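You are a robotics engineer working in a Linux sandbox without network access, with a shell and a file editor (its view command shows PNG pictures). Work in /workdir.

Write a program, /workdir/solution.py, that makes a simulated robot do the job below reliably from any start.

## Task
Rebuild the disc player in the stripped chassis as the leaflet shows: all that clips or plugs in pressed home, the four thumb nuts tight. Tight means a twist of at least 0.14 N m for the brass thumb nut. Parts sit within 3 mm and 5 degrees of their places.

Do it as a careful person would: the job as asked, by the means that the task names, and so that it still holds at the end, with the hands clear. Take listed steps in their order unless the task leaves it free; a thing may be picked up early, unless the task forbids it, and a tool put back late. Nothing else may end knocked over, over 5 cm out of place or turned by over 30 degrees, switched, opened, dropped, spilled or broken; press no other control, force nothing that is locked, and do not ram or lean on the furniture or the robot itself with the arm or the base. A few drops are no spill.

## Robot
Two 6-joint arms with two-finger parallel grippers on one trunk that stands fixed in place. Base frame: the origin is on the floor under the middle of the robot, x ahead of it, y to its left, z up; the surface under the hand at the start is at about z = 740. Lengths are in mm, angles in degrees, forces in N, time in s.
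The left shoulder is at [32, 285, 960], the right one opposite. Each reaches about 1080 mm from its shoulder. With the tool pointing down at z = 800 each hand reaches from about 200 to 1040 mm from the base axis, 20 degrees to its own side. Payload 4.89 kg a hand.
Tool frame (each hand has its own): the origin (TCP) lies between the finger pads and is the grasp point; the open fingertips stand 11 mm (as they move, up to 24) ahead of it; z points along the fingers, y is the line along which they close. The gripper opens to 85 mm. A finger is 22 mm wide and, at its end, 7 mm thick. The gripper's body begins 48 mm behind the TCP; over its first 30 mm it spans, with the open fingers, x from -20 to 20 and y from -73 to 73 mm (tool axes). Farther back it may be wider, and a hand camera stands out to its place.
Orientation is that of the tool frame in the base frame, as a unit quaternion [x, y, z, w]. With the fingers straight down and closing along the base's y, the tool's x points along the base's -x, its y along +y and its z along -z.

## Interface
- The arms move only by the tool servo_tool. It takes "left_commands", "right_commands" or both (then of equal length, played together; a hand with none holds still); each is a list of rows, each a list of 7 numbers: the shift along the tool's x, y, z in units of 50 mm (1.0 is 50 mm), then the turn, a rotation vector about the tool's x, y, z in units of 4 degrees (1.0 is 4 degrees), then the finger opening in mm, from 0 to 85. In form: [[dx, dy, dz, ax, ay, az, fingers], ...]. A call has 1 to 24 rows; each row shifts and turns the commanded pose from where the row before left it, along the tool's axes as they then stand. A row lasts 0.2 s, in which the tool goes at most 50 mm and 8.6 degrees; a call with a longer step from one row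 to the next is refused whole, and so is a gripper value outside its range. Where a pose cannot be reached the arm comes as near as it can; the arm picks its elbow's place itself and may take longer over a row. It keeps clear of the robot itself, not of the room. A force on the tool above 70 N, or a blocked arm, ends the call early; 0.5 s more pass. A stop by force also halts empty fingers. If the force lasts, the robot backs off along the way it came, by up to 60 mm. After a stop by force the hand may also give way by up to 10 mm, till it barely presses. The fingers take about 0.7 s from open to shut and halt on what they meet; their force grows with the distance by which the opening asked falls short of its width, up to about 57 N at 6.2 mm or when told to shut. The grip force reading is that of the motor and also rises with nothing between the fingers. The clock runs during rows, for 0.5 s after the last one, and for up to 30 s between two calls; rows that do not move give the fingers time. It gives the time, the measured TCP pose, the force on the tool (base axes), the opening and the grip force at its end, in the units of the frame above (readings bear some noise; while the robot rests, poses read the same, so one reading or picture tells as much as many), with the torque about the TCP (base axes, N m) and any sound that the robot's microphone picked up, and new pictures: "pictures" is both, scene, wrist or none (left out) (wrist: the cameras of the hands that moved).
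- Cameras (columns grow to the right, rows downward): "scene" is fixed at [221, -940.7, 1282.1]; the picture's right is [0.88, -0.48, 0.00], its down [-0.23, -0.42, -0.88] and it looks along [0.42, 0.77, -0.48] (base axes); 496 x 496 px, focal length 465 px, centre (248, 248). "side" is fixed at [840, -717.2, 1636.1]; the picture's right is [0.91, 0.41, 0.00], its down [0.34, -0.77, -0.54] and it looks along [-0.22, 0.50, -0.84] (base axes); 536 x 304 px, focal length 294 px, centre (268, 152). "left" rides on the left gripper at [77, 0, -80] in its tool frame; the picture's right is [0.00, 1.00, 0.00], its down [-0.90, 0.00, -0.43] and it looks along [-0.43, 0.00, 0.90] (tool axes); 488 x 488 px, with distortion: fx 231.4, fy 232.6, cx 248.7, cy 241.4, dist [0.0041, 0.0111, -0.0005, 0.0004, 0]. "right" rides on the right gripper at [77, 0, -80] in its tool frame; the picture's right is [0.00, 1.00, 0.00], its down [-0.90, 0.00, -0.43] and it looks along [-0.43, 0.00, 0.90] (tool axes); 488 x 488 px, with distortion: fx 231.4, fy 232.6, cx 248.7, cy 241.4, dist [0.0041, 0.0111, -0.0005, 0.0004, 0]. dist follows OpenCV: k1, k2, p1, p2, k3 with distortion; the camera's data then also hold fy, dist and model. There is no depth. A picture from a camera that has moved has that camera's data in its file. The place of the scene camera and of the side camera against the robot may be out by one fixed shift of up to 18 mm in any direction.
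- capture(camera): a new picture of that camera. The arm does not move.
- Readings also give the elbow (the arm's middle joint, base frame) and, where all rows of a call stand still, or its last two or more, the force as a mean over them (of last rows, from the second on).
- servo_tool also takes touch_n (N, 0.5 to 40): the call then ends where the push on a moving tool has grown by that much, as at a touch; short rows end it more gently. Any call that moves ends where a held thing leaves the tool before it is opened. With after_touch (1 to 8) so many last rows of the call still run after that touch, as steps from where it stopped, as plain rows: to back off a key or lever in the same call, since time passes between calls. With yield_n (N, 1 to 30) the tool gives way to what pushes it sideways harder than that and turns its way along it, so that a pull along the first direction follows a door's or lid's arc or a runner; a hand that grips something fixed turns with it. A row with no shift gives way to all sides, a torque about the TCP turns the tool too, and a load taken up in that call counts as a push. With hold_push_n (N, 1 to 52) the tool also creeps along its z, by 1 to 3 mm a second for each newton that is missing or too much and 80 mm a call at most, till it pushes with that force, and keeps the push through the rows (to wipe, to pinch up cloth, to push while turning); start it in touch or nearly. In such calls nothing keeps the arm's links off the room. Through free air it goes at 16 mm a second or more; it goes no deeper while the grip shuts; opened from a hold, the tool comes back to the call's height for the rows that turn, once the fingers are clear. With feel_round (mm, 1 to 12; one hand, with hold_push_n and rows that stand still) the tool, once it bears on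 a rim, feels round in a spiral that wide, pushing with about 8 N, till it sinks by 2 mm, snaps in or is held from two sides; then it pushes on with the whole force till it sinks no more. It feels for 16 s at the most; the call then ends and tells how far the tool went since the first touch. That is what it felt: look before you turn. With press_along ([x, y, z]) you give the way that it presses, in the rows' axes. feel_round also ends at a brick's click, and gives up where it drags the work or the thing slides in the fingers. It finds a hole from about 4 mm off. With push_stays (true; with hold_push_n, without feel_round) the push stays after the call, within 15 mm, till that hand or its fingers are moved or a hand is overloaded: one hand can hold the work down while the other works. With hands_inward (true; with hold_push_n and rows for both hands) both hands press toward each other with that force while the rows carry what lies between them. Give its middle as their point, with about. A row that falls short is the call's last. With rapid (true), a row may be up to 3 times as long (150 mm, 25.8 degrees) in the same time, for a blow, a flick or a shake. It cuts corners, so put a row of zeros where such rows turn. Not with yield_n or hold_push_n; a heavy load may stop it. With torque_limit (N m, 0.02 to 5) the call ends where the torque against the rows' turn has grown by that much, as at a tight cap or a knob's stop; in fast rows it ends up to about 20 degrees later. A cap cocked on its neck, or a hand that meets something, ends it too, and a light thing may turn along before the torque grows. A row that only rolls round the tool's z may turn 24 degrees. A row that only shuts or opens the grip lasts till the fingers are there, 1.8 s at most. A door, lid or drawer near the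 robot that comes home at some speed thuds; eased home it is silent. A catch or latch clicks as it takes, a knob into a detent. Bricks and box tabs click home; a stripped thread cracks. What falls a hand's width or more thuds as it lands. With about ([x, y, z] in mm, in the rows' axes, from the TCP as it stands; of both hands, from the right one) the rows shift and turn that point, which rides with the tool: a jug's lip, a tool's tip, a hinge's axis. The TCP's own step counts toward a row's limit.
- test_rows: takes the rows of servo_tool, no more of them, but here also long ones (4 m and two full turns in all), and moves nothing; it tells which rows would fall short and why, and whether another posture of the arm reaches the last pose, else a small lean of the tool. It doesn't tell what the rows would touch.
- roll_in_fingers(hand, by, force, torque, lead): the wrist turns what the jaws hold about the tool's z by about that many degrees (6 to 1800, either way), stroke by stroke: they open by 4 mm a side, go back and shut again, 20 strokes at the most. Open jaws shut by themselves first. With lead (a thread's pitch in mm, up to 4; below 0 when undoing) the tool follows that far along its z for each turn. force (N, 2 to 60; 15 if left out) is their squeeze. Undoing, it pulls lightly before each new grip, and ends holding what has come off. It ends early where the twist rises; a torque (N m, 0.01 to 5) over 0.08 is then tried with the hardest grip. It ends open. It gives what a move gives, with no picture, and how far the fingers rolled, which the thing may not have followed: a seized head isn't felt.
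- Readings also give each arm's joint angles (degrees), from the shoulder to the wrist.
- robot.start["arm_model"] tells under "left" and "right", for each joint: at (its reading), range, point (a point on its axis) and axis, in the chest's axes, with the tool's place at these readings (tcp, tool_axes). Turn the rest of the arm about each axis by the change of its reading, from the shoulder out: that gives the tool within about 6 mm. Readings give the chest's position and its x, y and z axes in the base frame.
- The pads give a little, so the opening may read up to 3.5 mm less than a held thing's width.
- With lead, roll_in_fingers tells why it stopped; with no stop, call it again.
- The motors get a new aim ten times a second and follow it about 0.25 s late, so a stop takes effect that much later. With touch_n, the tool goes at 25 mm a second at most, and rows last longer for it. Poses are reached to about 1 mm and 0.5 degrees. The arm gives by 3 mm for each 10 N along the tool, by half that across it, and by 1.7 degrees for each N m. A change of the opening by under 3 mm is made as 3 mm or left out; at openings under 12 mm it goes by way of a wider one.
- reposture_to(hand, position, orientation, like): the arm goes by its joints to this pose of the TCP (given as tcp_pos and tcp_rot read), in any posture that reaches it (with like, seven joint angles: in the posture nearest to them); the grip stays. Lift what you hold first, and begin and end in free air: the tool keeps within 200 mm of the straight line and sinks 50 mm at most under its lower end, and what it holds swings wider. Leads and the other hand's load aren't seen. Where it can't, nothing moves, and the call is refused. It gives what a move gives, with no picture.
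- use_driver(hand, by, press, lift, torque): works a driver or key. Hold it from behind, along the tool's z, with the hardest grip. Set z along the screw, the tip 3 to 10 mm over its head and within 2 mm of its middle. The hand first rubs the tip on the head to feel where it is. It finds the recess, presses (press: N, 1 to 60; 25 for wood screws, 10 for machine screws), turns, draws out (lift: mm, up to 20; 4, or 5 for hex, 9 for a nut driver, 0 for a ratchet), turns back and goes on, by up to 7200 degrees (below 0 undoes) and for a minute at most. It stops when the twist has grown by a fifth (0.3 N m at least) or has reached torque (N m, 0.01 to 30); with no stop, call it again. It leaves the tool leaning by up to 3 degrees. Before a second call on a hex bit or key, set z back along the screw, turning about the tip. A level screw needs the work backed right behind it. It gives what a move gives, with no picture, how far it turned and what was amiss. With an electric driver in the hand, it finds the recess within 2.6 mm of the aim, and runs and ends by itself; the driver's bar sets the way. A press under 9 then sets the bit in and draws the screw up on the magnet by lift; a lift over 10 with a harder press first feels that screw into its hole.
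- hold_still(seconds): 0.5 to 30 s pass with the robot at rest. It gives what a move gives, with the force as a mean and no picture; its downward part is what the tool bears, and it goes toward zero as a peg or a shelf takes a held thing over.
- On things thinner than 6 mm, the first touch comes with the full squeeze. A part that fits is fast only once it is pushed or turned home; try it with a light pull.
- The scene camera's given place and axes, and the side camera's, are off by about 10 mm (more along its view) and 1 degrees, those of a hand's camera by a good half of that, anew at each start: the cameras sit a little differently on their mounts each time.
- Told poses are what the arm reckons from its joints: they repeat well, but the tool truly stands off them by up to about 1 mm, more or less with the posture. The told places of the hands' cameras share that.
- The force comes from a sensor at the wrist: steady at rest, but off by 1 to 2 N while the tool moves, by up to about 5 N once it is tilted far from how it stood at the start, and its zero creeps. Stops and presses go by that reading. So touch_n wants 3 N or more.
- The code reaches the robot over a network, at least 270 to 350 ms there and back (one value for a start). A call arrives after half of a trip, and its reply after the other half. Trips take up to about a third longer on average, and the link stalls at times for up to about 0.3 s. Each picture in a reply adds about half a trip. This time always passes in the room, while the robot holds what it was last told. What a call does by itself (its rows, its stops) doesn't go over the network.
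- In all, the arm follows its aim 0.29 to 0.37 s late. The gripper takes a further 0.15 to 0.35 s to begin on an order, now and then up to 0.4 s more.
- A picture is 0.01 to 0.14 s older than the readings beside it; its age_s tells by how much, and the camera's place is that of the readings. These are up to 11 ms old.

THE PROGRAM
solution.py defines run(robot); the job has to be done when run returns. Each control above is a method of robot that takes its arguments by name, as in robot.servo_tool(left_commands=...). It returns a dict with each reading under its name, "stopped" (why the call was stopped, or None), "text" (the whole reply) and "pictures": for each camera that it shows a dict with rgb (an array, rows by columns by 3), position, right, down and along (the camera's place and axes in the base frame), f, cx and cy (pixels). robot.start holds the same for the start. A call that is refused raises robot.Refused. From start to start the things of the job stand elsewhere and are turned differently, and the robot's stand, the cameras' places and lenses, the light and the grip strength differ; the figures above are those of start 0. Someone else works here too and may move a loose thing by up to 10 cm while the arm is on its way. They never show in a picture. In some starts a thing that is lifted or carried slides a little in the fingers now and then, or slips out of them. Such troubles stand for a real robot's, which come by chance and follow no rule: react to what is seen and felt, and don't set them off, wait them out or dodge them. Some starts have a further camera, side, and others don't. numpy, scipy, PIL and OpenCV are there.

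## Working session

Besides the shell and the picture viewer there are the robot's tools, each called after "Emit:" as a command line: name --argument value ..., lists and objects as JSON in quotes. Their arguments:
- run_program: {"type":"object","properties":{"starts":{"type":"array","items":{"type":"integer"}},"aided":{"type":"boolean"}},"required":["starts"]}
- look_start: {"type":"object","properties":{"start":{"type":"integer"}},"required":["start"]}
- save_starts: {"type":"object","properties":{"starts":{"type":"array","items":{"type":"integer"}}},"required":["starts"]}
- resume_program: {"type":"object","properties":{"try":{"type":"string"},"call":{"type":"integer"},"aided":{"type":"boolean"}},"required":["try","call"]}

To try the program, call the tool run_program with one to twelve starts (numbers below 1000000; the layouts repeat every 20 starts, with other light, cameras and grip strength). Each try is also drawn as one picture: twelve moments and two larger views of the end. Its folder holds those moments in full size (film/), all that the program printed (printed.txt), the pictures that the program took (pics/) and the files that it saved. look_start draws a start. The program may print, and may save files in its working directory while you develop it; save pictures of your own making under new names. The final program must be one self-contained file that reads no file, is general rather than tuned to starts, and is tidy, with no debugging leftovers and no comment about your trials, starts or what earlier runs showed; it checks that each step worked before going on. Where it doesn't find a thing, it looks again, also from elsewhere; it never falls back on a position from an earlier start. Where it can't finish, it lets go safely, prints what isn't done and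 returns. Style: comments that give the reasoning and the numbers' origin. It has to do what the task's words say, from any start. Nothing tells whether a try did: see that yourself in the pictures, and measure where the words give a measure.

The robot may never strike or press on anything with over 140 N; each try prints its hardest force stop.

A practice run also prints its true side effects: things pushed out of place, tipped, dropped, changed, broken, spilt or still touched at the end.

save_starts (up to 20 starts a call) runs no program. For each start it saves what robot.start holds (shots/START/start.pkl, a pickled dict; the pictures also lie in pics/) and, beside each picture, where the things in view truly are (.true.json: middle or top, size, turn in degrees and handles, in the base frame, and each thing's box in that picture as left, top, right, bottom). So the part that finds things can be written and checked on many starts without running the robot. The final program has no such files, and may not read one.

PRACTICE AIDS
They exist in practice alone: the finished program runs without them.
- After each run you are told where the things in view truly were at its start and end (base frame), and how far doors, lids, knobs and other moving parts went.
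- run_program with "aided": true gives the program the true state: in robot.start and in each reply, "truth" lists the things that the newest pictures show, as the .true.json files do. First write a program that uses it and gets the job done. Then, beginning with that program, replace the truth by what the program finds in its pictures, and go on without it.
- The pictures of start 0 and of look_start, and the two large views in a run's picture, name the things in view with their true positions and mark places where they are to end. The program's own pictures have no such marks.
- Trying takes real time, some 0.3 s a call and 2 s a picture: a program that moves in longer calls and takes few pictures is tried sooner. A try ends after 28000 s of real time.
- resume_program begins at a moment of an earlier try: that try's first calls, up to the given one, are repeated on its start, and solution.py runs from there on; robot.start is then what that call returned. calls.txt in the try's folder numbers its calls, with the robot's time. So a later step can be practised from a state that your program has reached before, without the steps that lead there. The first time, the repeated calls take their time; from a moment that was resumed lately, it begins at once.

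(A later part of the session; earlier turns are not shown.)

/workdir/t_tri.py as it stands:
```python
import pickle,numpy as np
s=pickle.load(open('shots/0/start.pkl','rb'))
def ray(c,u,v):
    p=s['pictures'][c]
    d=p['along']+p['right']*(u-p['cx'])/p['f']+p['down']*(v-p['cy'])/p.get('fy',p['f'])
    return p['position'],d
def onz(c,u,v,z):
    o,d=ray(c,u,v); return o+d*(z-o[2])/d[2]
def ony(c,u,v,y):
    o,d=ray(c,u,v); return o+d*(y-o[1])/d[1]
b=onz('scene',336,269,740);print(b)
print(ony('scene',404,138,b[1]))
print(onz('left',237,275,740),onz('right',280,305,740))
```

Emit:
run_program --starts '[0]' --aided true

```text
start 0: the program ran to its end; ended at 30 s after 14 calls; force stops 0; side effects: none; picture: runs/002_start0/film.png
truly, at the start (base frame, mm): stripped player chassis middle [577.0, -75.0, 777.0], turned -90.0 degrees; mains switch block middle [701.0, 339.0, 762.0], turned 77.0 degrees; blue rubber damper middle [298.0, 323.0, 746.0], turned 168.0 degrees; blue rubber damper middle [307.0, 283.0, 746.0], turned -122.0 degrees; blue rubber damper middle [760.0, 185.0, 754.0], turned -33.0 degrees; blue rubber damper middle [602.0, 374.0, 747.0], turned -180.0 degrees; black disc drive middle [516.0, 212.0, 764.0], turned -16.0 degrees; blue display board middle [794.0, -505.0, 751.0], turned -58.0 degrees; black front panel middle [734.0, -35.0, 771.0], turned -90.0 degrees; brown mains board middle [684.0, 215.0, 762.0], turned 0.0 degrees; green decoder board middle [550.0, -337.0, 762.0], turned -90.0 degrees; white ceramic fuse middle [808.0, 297.0, 743.0], turned -143.0 degrees; finned cooler middle [669.0, -324.0, 758.0], turned 25.0 degrees; tuner module middle [655.0, -438.0, 754.0], turned 167.0 degrees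; brass thumb nut middle [515.0, -410.0, 754.0], turned -179.0 degrees; brass thumb nut middle [609.0, -477.0, 754.0], turned 46.0 degrees
truly, at the end (base frame, mm): stripped player chassis middle [577.0, -75.0, 777.0], turned -90.0 degrees; mains switch block middle [701.0, 339.0, 762.0], turned 77.0 degrees; blue rubber damper middle [298.0, 323.0, 746.0], turned 168.0 degrees; blue rubber damper middle [307.0, 283.0, 746.0], turned -122.0 degrees; blue rubber damper middle [760.0, 185.0, 754.0], turned -33.0 degrees; blue rubber damper middle [602.0, 374.0, 747.0], turned -180.0 degrees; black disc drive middle [516.0, 212.0, 764.0], turned -16.0 degrees; blue display board middle [794.0, -505.0, 751.0], turned -58.0 degrees; black front panel middle [734.0, -35.0, 771.0], turned -90.0 degrees; brown mains board middle [684.0, 215.0, 762.0], turned 0.0 degrees; green decoder board middle [550.0, -337.0, 762.0], turned -90.0 degrees; white ceramic fuse middle [808.0, 297.0, 743.0], turned -143.0 degrees; finned cooler middle [669.0, -324.0, 758.0], turned 25.0 degrees; tuner module middle [655.0, -438.0, 754.0], turned 167.0 degrees; brass thumb nut middle [515.0, -410.0, 754.0], turned -179.0 degrees; brass thumb nut middle [609.0, -477.0, 754.0], turned 46.0 degrees
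['Refused', 'start']
left aim [ 600  400 1050] got [ 604.3  380.2 1046.9] err [-0.23  0.23 -0.23] stopped in row 6 (left hand): the arm was blocked (forearm on something outside); the commanded pose is now the measured one 2.2
right aim [747.8 -70.  962. ] got [747.  -69.5 962.5] err [-0.2  -0.34 -0.3 ] None 4.8
t: 4.8
left_tcp_pos: [604.2, 380.2, 1047.0]
left_tcp_rot: [0.002, 1.0, -0.002, 0.002]
left_contact_force: [0.2, -0.2, -0.1]
left_moment: [0.0, 0.02, -0.01]
left_opening: 85.2
left_finger_force: 0.1
left_joint angles: [-10.2, 6.4, 0.0, 97.5, 104.0, 89.7, -10.4]
left_elbow: [108.0, 421.9, 1382.1]
right_tcp_pos: [747.0, -69.5, 962.5]
right_tcp_rot: [0.003, 0.967, -0.001, 0.256]
right_contact_force: [-0.5, -1.0, 0.1]
right_moment: [0.18, -0.05, 0.12]
right_opening: 85.2
right_finger_force: 0.1
right_joint angles: [20.2, 32.0, 0.0, 87.9, 147.9, 100.0, 18.0]
right_elbow: [269.0, -336.1, 1320.9]
right joints allow a turn about the tool's z of: [150.0, -190.0]
the left forearm leant on something, up to 10 N
chest position: [0.1, -0.3, 960.0]
chest axes: [[1.0, 0.0001, -0.0001], [-0.0001, 1.0, 0.0004], [0.0001, -0.0004, 1.0]]
stops so far: 1
right aim [ 891.5 -225.  1000.2] got [ 892.5 -224.4 1001. ] err [0.39 0.27 0.13] None 7.2
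right aim [ 891.5 -120.  1000.2] got [ 891.6 -120.3 1000.2] err [-0.13  0.13  0.39] None 9.0
right aim [ 891.5  -15.  1000.2] got [891.  -14.9 999.8] err [-0.28  0.13 -0.16] None 10.8
right aim [ 891.5   90.  1000.2] got [ 892.    90.2 1001.1] err [ 0.44 -0.2  -0.12] None 13.0
right aim [ 850.1 -225.   920.3] got [ 849.2 -225.8  921.6] err [0.   0.02 0.  ] None 15.9
right aim [ 850.1 -120.   920.3] got [ 850.6 -120.1  919.3] err [-0.11  0.02  0.03] None 17.8
right aim [850.1 -15.  920.3] got [850.2 -14.6 920.1] err [-0.11  0.02  0.03] None 19.6
right aim [850.1  90.  920.3] got [849.7  89.9 920.8] err [-0.11 -0.09  0.03] None 21.4
right aim [ 811.  -225.   844.8] got [ 811.5 -224.1  844.1] err [ 0.11  0.13 -0.03] None 24.2
right aim [ 811.  -120.   844.8] got [ 811.3 -120.7  844.3] err [-0.11  0.02  0.03] None 26.0
right aim [811.  -15.  844.8] got [811.3 -15.1 845.5] err [-0.11  0.02  0.03] None 27.8
right aim [811.   90.  844.8] got [810.6  89.6 845.2] err [-0.11  0.02  0.03] None 29.6
```

```bash
cd /workdir && ls -R runs/002_start0 | head -80; cat runs/002_start0/calls.txt | cut -c1-200; head -c 600 runs/002_start0/printed.txt
```

```text
runs/002_start0:
calls.txt
film
film.png
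pics
printed.txt
solution.py

runs/002_start0/film:
00_0s.png
01_5s.png
02_5s.png
03_11s.png
04_11s.png
05_16s.png
06_16s.png
07_21s.png
08_21s.png
09_28s.png
10_28s.png
11_30s.png

runs/002_start0/pics:
000_left.json
000_left.png
000_right.json
000_right.png
000_scene.json
000_scene.png
000_side.json
000_side.png
002_right.json
002_right.png
002_scene.json
002_scene.png
003_right.json
003_right.png
004_right.json
004_right.png
005_right.json
005_right.png
007_right.json
007_right.png
008_right.json
008_right.png
010_right.json
010_right.png
011_right.json
011_right.png
012_right.json
012_right.png
014_right.json
014_right.png
015_right.json
015_right.png
016_right.json
016_right.png
018_right.json
018_right.png
1 2.2 s servo_tool
2 4.8 s servo_tool
3 7.2 s servo_tool
4 9.0 s servo_tool
5 10.8 s servo_tool
6 13.0 s servo_tool
7 15.9 s servo_tool
8 17.8 s servo_tool
9 19.6 s servo_tool
10 21.4 s servo_tool
11 24.2 s servo_tool
12 26.0 s servo_tool
13 27.8 s servo_tool
14 29.6 s servo_tool
['Refused', 'start']
left aim [ 600  400 1050] got [ 604.3  380.2 1046.9] err [-0.23  0.23 -0.23] stopped in row 6 (left hand): the 
```

View /workdir/runs/002_start0/film.png

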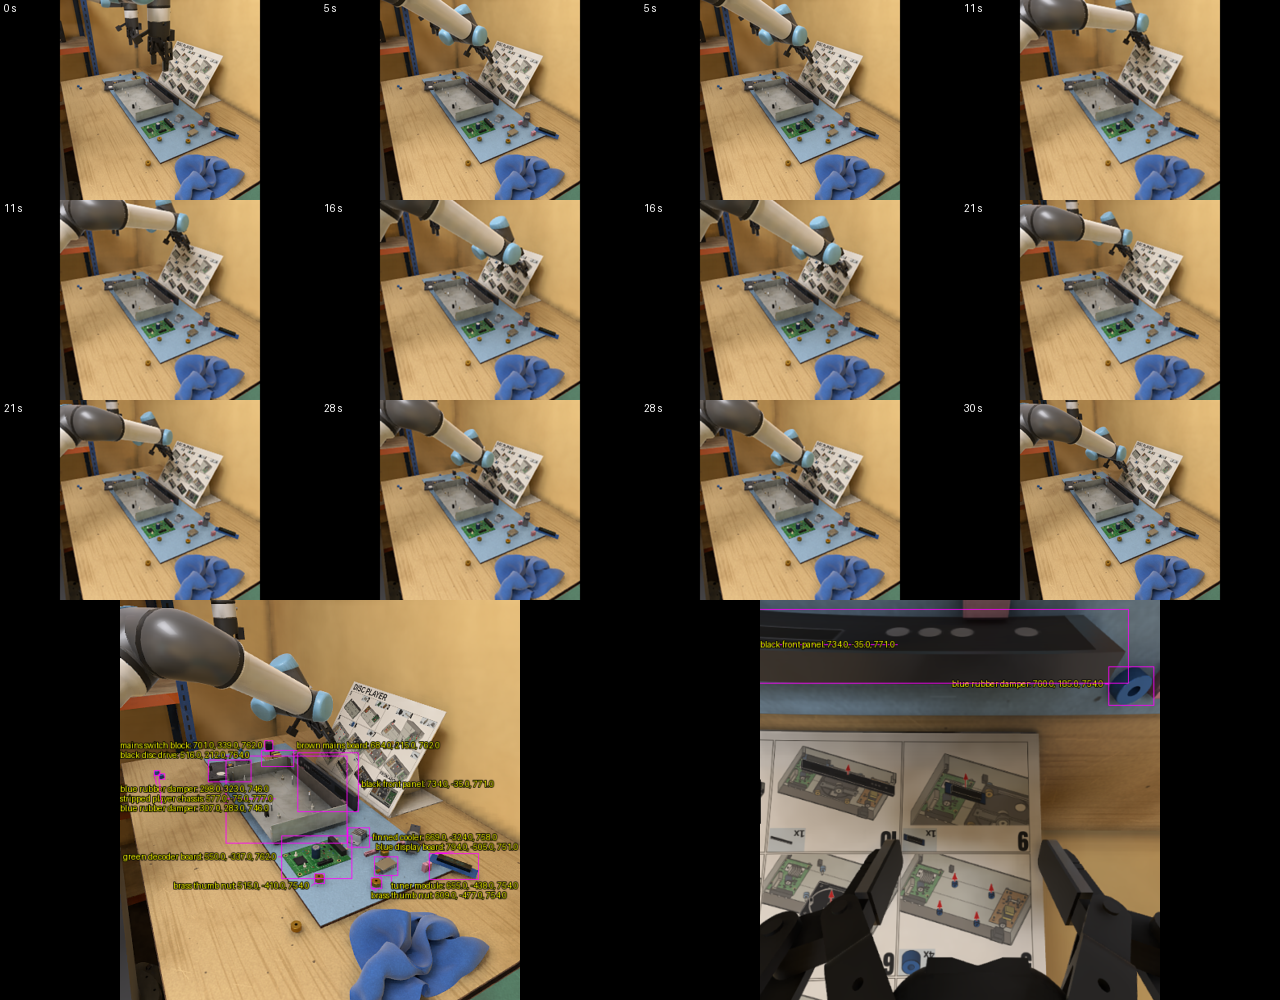

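```bash
cd /workdir && python3 -c "
import cv2,numpy as np,glob
fs=sorted(glob.glob('runs/002_start0/pics/*_right.png'))[1:]
im=cv2.rotate(cv2.imread(fs[0]),cv2.ROTATE_180);cv2.imwrite('view/a.png',cv2.resize(im,None,fx=2.5,fy=2.5,interpolation=cv2.INTER_CUBIC))
ims=[cv2.rotate(cv2.imread(f),cv2.ROTATE_180)[130:] for f in fs[1:]]
g=np.vstack([np.hstack(ims[i*4:i*4+4][::-1]) for i in range(3)])
cv2.imwrite('view/b.png',g)
"
```

```text
(no output)
```

View /workdir/view/b.png

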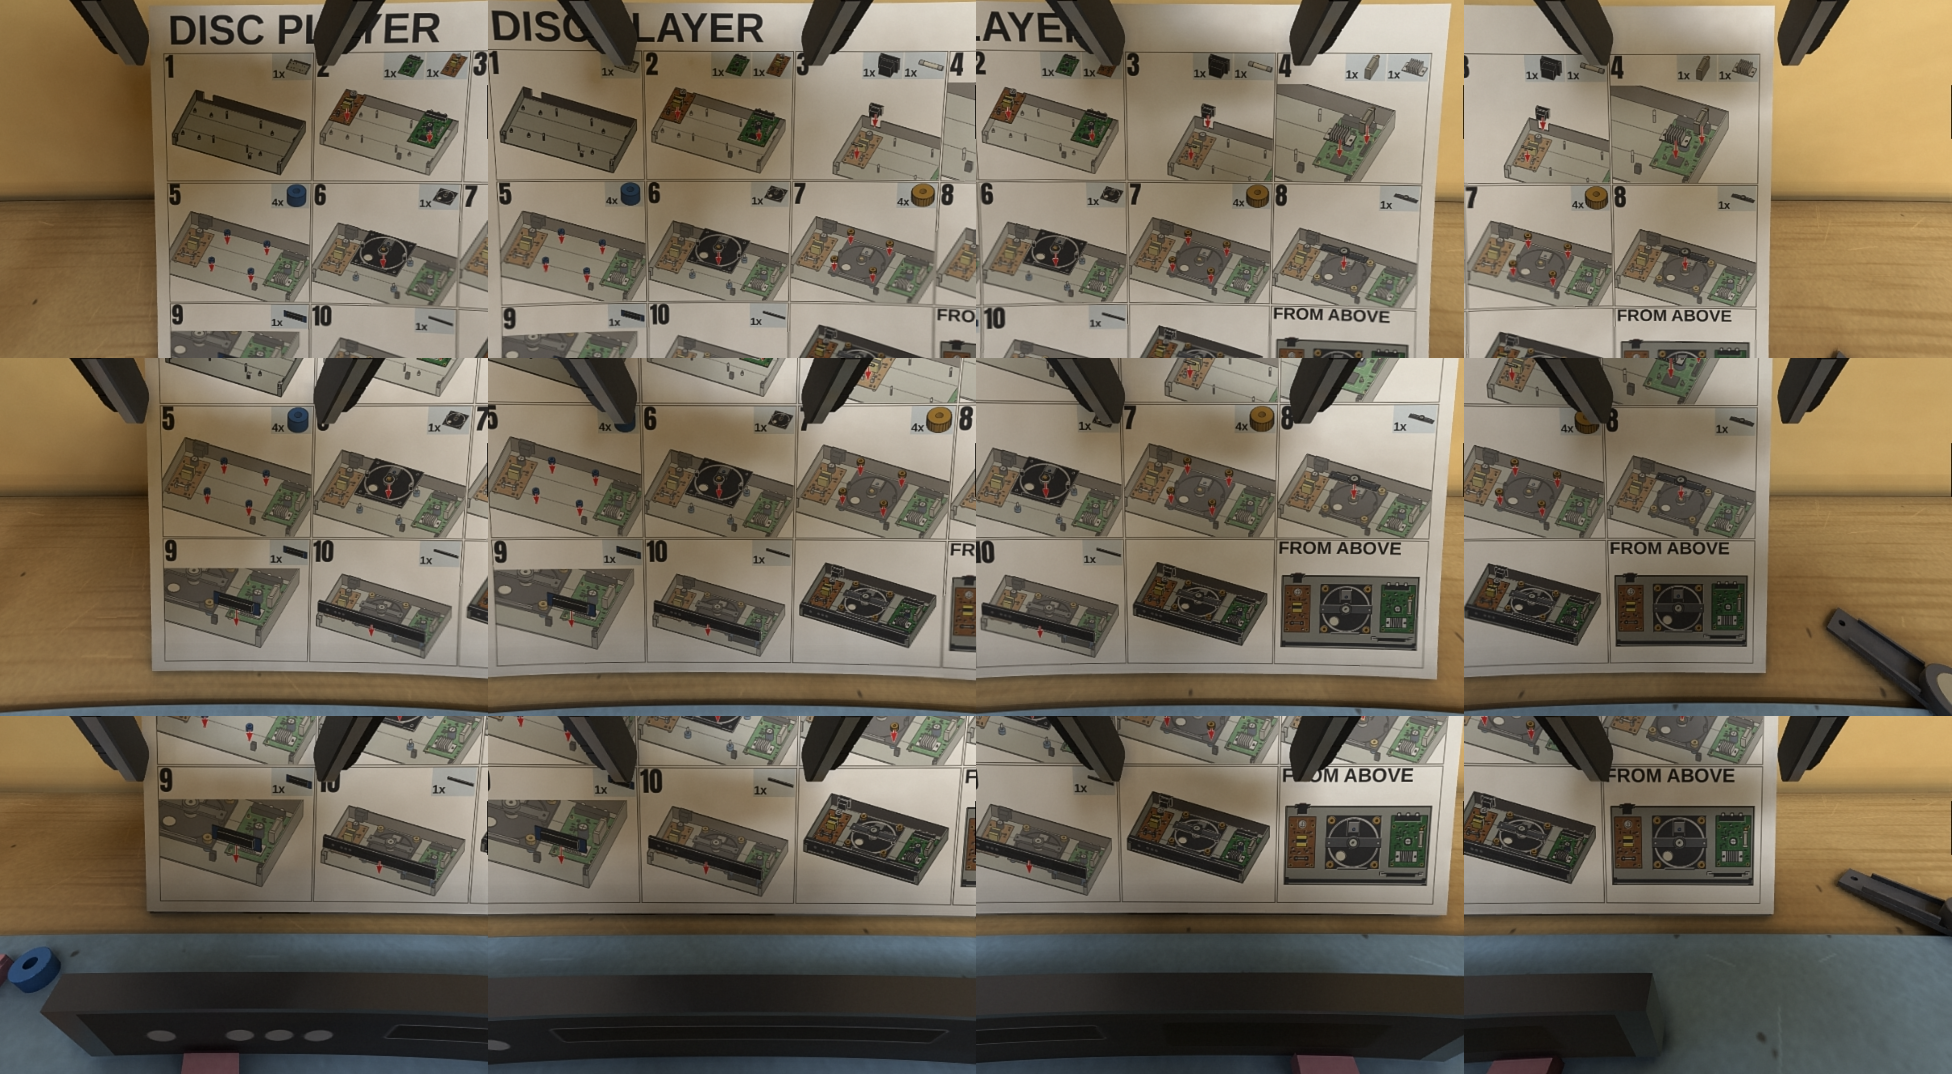

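```bash
cd /workdir && python3 -c "
import cv2,numpy as np,glob
fs=sorted(glob.glob('runs/002_start0/pics/*_right.png'))[1:]
ims=[cv2.rotate(cv2.imread(f),cv2.ROTATE_180) for f in fs[1:]]
def up(i,x0,y0,x1,y1,k): return cv2.resize(ims[i][y0:y1,x0:x1],None,fx=k,fy=k,interpolation=cv2.INTER_CUBIC)
a=up(1,0,170,488,440,3.5)
cv2.imwrite('view/a.png',np.clip(a*1.3,0,255).astype(np.uint8))
a=up(9,0,170,488,488,3.5)
cv2.imwrite('view/b.png',np.clip(a*1.5,0,255).astype(np.uint8))
"
```

```text
(no output)
```

View /workdir/view/a.png

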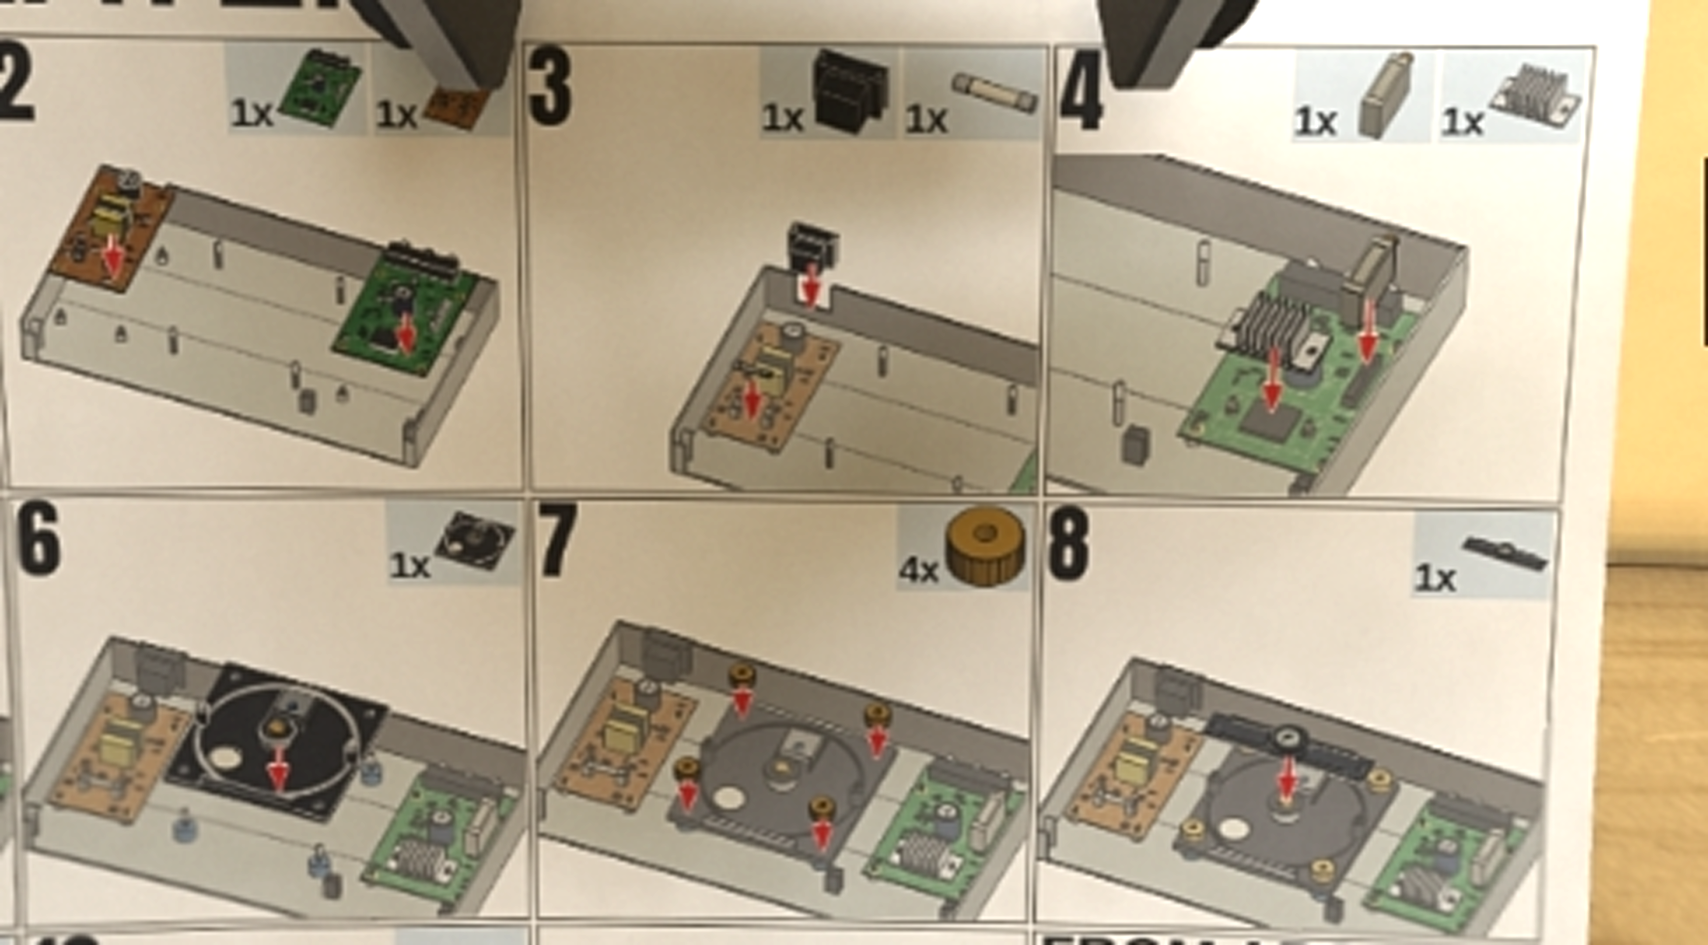

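View /workdir/view/b.png

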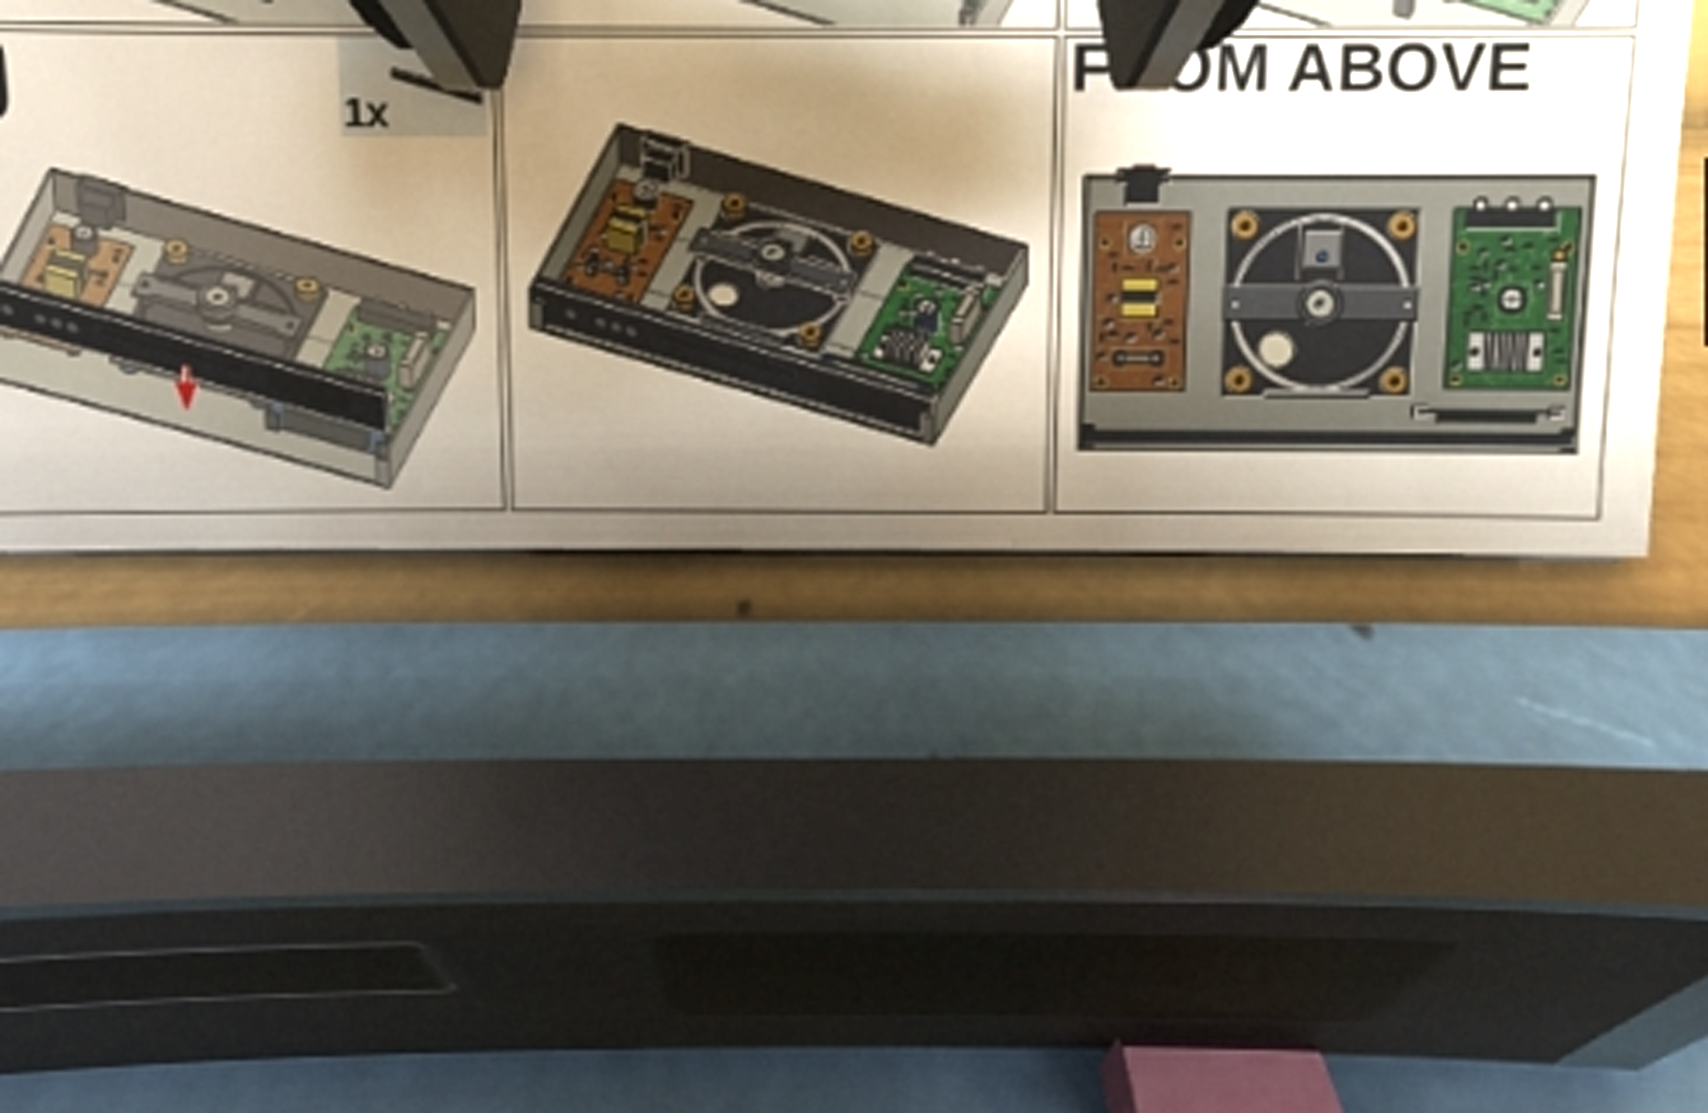

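```bash
cd /workdir && cat >> t_tri.py <<'E'
print('post',onz('scene',88,184,740),onz('scene',96,184,740),'corner',onz('scene',215,166,740),'bench', onz('scene',0,200,740),onz('scene',76,496,740),onz('scene',496,262,740))
print('left cam: bench left edge',onz('left',487,150,740),onz('left',400,340,740),'back',onz('left',300,350,740))
E
python3 t_tri.py; python3 -c "
import cv2,numpy as np
a=cv2.imread('shots/0/pics/000_scene.png');b=cv2.imread('shots/0/pics/000_left.png');c=cv2.imread('shots/0/pics/000_side.png')
o=np.zeros((810,1000,3),np.uint8);o[:496,:496]=a;o[:488,500:988]=b;o[500:804,:536]=c
cv2.imwrite('view/a.png',cv2.resize(o,None,fx=1.6,fy=1.6,interpolation=cv2.INTER_CUBIC))"
```

```text
[ 816.60825531 -257.77644438  740.        ]
[ 961.46807859 -257.77644438 1015.55736887]
[802.19878141 142.42730757 740.        ] [ 805.29474046 -275.77507002  740.        ]
post [443.26091655 539.93764597 740.        ] [465.80527393 527.64609258 740.        ] corner [875.59056245 504.1274361  740.        ] bench [186.26979689 531.27709233 740.        ] [ 204.46265551 -530.32857543  740.        ] [1156.7808579  -408.39995484  740.        ]
left cam: bench left edge [593.0508347 499.146146  740.       ] [962.93462265 480.95991036 740.        ] back [993.13930694 274.16628984 740.        ]
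```

View /workdir/view/a.png

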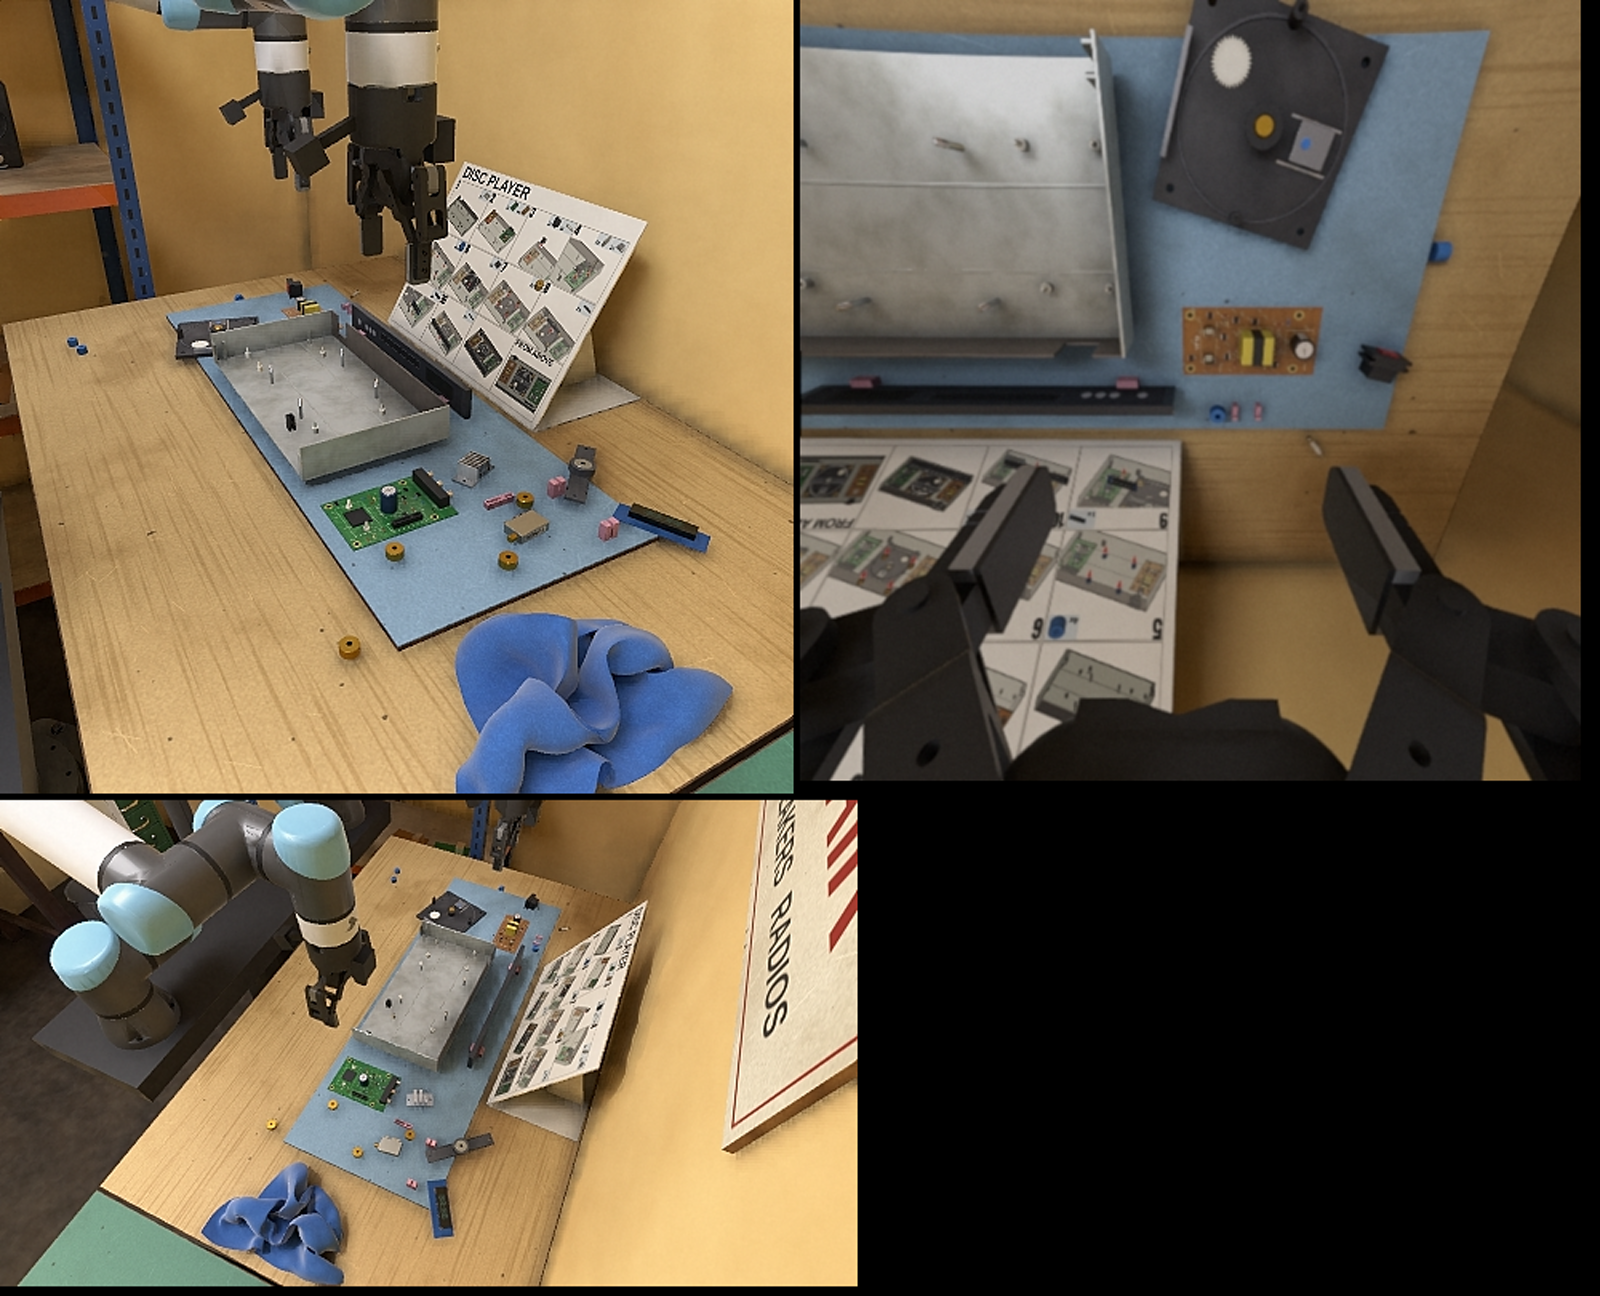

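```bash
mkdir -p /workdir/dev && cd /workdir && cat > dev/lib0.py <<'E'
"""Development helpers: tracked commanded pose, logging of pictures."""
import numpy as np, cv2, pickle, os, time
from scipy.spatial.transform import Rotation as Rot
DOWN=np.diag([-1.,1,-1])
CAM=np.array([77.,0,-80])
def rx(a): return Rot.from_euler('x',a,degrees=True).as_matrix()
def ry(a): return Rot.from_euler('y',a,degrees=True).as_matrix()
def rz(a): return Rot.from_euler('z',a,degrees=True).as_matrix()
def tool(yaw,tilt=0): return rz(yaw)@ry(-tilt)@DOWN
def swing_twist(R):
    z=R[:,2]; ax=np.cross([0,0,-1.],z); s=np.linalg.norm(ax)
    sw=ax/s*np.arctan2(s,-z[2]) if s>1e-9 else np.zeros(3)
    Y=Rot.from_rotvec(-sw).as_matrix()@R@DOWN
    return sw,np.degrees(np.arctan2(Y[1,0],Y[0,0]))
class Arms:
    def __init__(s, robot):
        s.r=robot; s.last=robot.start; s.n=0
        s.cmd={h:s.pose(h) for h in('left','right')}
        s.g={h:min(85,s.last[h+'_opening']) for h in('left','right')}
        os.makedirs('log',exist_ok=True)
    def pose(s,h):
        return np.array(s.last[h+'_tcp_pos'],float), Rot.from_quat(s.last[h+'_tcp_rot']).as_matrix()
    def rows(s,h,p1,R1,g,step=45,ang=8):
        p,R=s.cmd[h]
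        s0,y0=swing_twist(R); s1,y1=swing_twist(R1)
        mid=lambda q: np.degrees(np.arctan2(q[1]-(420 if h=='left' else -420),q[0]-60))+(-12 if h=='left' else 12)
        y0=(y0-mid(p)+180)%360-180+mid(p); y1=(y1-mid(p1)+180)%360-180+mid(p1)
        n=int(max(1,np.ceil(np.linalg.norm(p1-p)/step),np.ceil((abs(y1-y0)+np.degrees(np.linalg.norm(s1-s0)))/ang)))
        out=[];Ra=R
        for i in range(1,n+1):
            Rb=Rot.from_rotvec(s0+(s1-s0)*i/n).as_matrix()@rz(y0+(y1-y0)*i/n)@DOWN
            out.append(list(Ra.T@(p1-p)/n/50)+list(np.degrees(Rot.from_matrix(Ra.T@Rb).as_rotvec())/4)+[g]); Ra=Rb
        return out
    def go(s,h,p1,R1=None,g=None,pictures='none',still=0,step=45,quiet=False,**k):
        p1=np.array(p1,float)
        if R1 is None: R1=s.cmd[h][1]
        if g is None: g=s.g[h]
        s.g[h]=g
        rows=s.rows(h,p1,R1,g,step)+[[0]*6+[g]]*still
        for i in range(0,len(rows),24):
            s.last=s.r.servo_tool(**{h+'_commands':rows[i:i+24]},pictures=pictures if i+24>=len(rows) else 'none',**k)
            if s.last['stopped']: break
        p,R=s.pose(h)
        s.cmd[h]=(p,R) if s.last['stopped'] else (p1,R1)
        if not quiet: print(h,'aim',np.round(p1,1),'err',np.round(p-p1,1),np.round(np.degrees(Rot.from_matrix(R@R1.T).as_rotvec()),2),'F',s.last[h+'_contact_force'],'g',s.last[h+'_opening'],s.last['stopped'] or '',s.last['t'])
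        return s.last
    def save(s,tag,reply=None):
        pickle.dump(reply or s.last,open('log/%03d_%s.pkl'%(s.n,tag),'wb')); s.n+=1
    def shot(s,h,tag):
        r=s.r.capture(camera=h); r2=dict(s.last); r2.update(r); s.last=r2; s.save(tag); return r2
    def look(s,h,target,yaw,tilt,dist,off,tag,safe=None):
        """camera dist from target, target seen 'off' degrees from the tool axis toward the fingers"""
        R=tool(yaw,tilt); d=R@np.array([-np.sin(np.radians(off)),0,np.cos(np.radians(off))])
        p=np.array(target)-d*dist-R@CAM
        if safe is not None: p[2]=max(p[2],safe)
        s.go(h,p,R,still=2,pictures='wrist'); s.save(tag)
E
cat > solution.py <<'E'
import sys; sys.path.insert(0,'/workdir/dev')
from lib0 import *
def run(robot):
    a=Arms(robot); t0=time.time()
    # settle test
    a.go('left',[600,200,1000],tool(0)); 
    for i in range(3):
        a.last=robot.hold_still(seconds=0.5); print(a.pose('left')[0],a.last['left_tcp_rot'])
    r=robot.capture(camera='left'); print(r.keys(), r['text'], {k:v for k,v in r['pictures']['left'].items() if k!='rgb'})
    # the room on the left
    for p,yaw,tilt in (([500,150,1100],90,50),([350,150,1100],90,50),([500,150,1250],90,70),([600,150,1250],120,70),([650,150,1100],45,50)):
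        a.go('left',p,tool(yaw,tilt),still=2,pictures='wrist'); a.save('room')
    a.go('left',[600,200,1000],tool(0))
    print(time.time()-t0)
    for h,c,name in (('left',[516,212,765],'drive'),('left',[684,215,762],'mains'),('right',[550,-337,762],'dec')):
        for yaw in (0,-90,90,160 if h=='right' else -160):
            a.look(h,c,yaw,0,130,10,name,safe=830)
            if name!='dec' or yaw!=160: a.look(h,c,yaw,20,140,25,name,safe=830)
        a.go(h,a.cmd[h][0]+[0,0,80])
    print(time.time()-t0)
E
```

```text
(no output)
```

Emit:
run_program --starts '[0]'

```text
start 0: the program ran to its end; ended at 127 s after 43 calls; force stops 0; side effects: none; picture: runs/003_start0/film.png
truly, at the start (base frame, mm): stripped player chassis middle [577.0, -75.0, 777.0], turned -90.0 degrees; mains switch block middle [701.0, 339.0, 762.0], turned 77.0 degrees; blue rubber damper middle [298.0, 323.0, 746.0], turned 168.0 degrees; blue rubber damper middle [307.0, 283.0, 746.0], turned -122.0 degrees; blue rubber damper middle [760.0, 185.0, 754.0], turned -33.0 degrees; blue rubber damper middle [602.0, 374.0, 747.0], turned -180.0 degrees; black disc drive middle [516.0, 212.0, 764.0], turned -16.0 degrees; blue display board middle [794.0, -505.0, 751.0], turned -58.0 degrees; black front panel middle [734.0, -35.0, 771.0], turned -90.0 degrees; brown mains board middle [684.0, 215.0, 762.0], turned 0.0 degrees; green decoder board middle [550.0, -337.0, 762.0], turned -90.0 degrees; white ceramic fuse middle [808.0, 297.0, 743.0], turned -143.0 degrees; finned cooler middle [669.0, -324.0, 758.0], turned 25.0 degrees; tuner module middle [655.0, -438.0, 754.0], turned 167.0 degrees; brass thumb nut middle [515.0, -410.0, 754.0], turned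 -179.0 degrees; brass thumb nut middle [609.0, -477.0, 754.0], turned 46.0 degrees
truly, at the end (base frame, mm): stripped player chassis middle [577.0, -75.0, 777.0], turned -90.0 degrees; mains switch block middle [701.0, 339.0, 762.0], turned 77.0 degrees; blue rubber damper middle [298.0, 323.0, 746.0], turned 168.0 degrees; blue rubber damper middle [307.0, 283.0, 746.0], turned -122.0 degrees; blue rubber damper middle [760.0, 185.0, 754.0], turned -33.0 degrees; black disc drive middle [516.0, 212.0, 764.0], turned -16.0 degrees; blue display board middle [794.0, -505.0, 751.0], turned -58.0 degrees; black front panel middle [734.0, -35.0, 771.0], turned -90.0 degrees; brown mains board middle [684.0, 215.0, 762.0], turned 0.0 degrees; green decoder board middle [550.0, -337.0, 762.0], turned -90.0 degrees; finned cooler middle [669.0, -324.0, 758.0], turned 25.0 degrees; tuner module middle [655.0, -438.0, 754.0], turned 167.0 degrees; brass thumb nut middle [515.0, -410.0, 754.0], turned -179.0 degrees; brass thumb nut middle [609.0, -477.0, 754.0], turned 46.0 degrees; brass thumb nut middle [685.0, -404.0, 754.0], turned 79.0 degrees; brass thumb nut middle [424.0, -496.0, 746.0], turned 80.0 degrees
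 [516.  211.3 830. ] err [-27.2   3.   -4.2] [ -2.19  -1.16 -14.98] F [-0.1, -1.8, -0.7] g 85.2  38.3
left aim [516.  266.4 830. ] err [-13.4   1.1  -6.1] [ -2.27  -0.81 -15.27] F [-0.3, -0.4, -0.5] g 85.2  46.0
left aim [516.  212.7 830. ] err [-27.3   2.9  -4.4] [ -2.26  -1.29 -15.16] F [-0.1, 1.8, -0.4] g 85.2  48.2
left aim [464.9 193.4 830. ] err [-30.   16.3  -4.9] [ -2.07  -0.83 -14.95] F [0.2, -0.5, -0.2] g 85.2  57.6
left aim [515.3 211.8 830. ] err [-27.8   2.8  -4.3] [ -2.21  -0.91 -14.7 ] F [0.2, 0.3, 0.4] g 85.2  59.8
left aim [515.3 211.8 910. ] err [-27.9   6.   -4.6] [ -2.21  -1.02 -14.81] F [0.7, -0.2, 0.1] g 85.2  61.4
left aim [738.4 215.  830. ] err [-33.6 -54.2   0.1] [ -2.18  -0.92 -15.17] F [-0.2, -0.4, -0.3] g 85.2  68.5
left aim [684.7 215.  830. ] err [-32.  -40.4  -0.3] [ -2.21  -0.91 -14.63] F [-0.1, -1.7, -1.4] g 85.2  70.7
left aim [684.  160.6 830. ] err [-45.5 -39.1   0.7] [ -2.19  -1.06 -15.11] F [0.4, -0.2, -0.1] g 85.2  75.1
left aim [684.  214.3 830. ] err [-32.4 -40.6  -1.1] [ -2.19  -0.97 -14.85] F [0.8, -1.7, -0.5] g 85.2  77.3
left aim [684.  269.4 830. ] err [-18.3 -43.   -2.7] [ -2.11  -0.81 -14.95] F [0.2, -0.1, 0.0] g 85.2  84.9
left aim [684.  215.7 830. ] err [-31.7 -40.6  -0.5] [ -2.26  -1.16 -14.98] F [-0.1, 1.5, -0.4] g 85.2  87.1
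left aim [632.9 196.4 830. ] err [-35.1 -27.3  -1.2] [ -2.14  -1.08 -14.95] F [0.5, -0.2, -0.2] g 85.2  96.6
left aim [683.3 214.8 830. ] err [-32.1 -40.8  -1. ] [ -2.1   -0.89 -14.72] F [0.4, 0.4, 0.6] g 85.2  98.8
left aim [683.3 214.8 910. ] err [-32.7 -37.8  -0.9] [ -2.08  -1.   -14.72] F [0.1, 0.2, 0.2] g 85.2  100.4
right aim [ 604.4 -337.   830. ] err [-0.8 -0.2  0. ] [0.   0.   0.11] F [-0.1, -1.3, 0.3] g 85.2  102.8
right aim [ 550.7 -337.   830. ] err [-1.1 -0.7  0.3] [ 0.11 -0.04  0.02] F [1.0, -0.8, -0.3] g 85.2  105.0
right aim [ 550.  -391.4  830. ] err [-0.6 -0.7  0.2] [ 0.24  0.08 -0.16] F [0.0, -0.4, 0.1] g 85.2  109.4
right aim [ 550.  -337.7  830. ] err [-0.3 -0.2 -0.2] [-0.2  -0.22 -0.29] F [-0.3, -1.2, -0.6] g 85.2  111.6
right aim [ 550.  -282.6  830. ] err [-0.4 -0.   0.1] [ 0.08  0.24 -0.16] F [0.2, -0.6, 0.3] g 85.2  119.3
right aim [ 550.  -336.3  830. ] err [-0.5 -0.7  0.7] [ 0.03  0.01 -0.08] F [0.8, -0.8, -0.3] g 85.2  121.5
right aim [ 498.9 -318.4  830. ] err [-0.2 -0.4  0.2] [ 0.15  0.21 -0.39] F [0.2, -0.4, -0.4] g 85.2  125.5
right aim [ 498.9 -318.4  910. ] err [-0.3 -0.1  0. ] [ 0.15  0.21 -0.39] F [-0.5, -0.8, 0.1] g 85.2  127.1
98.118643283844
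```

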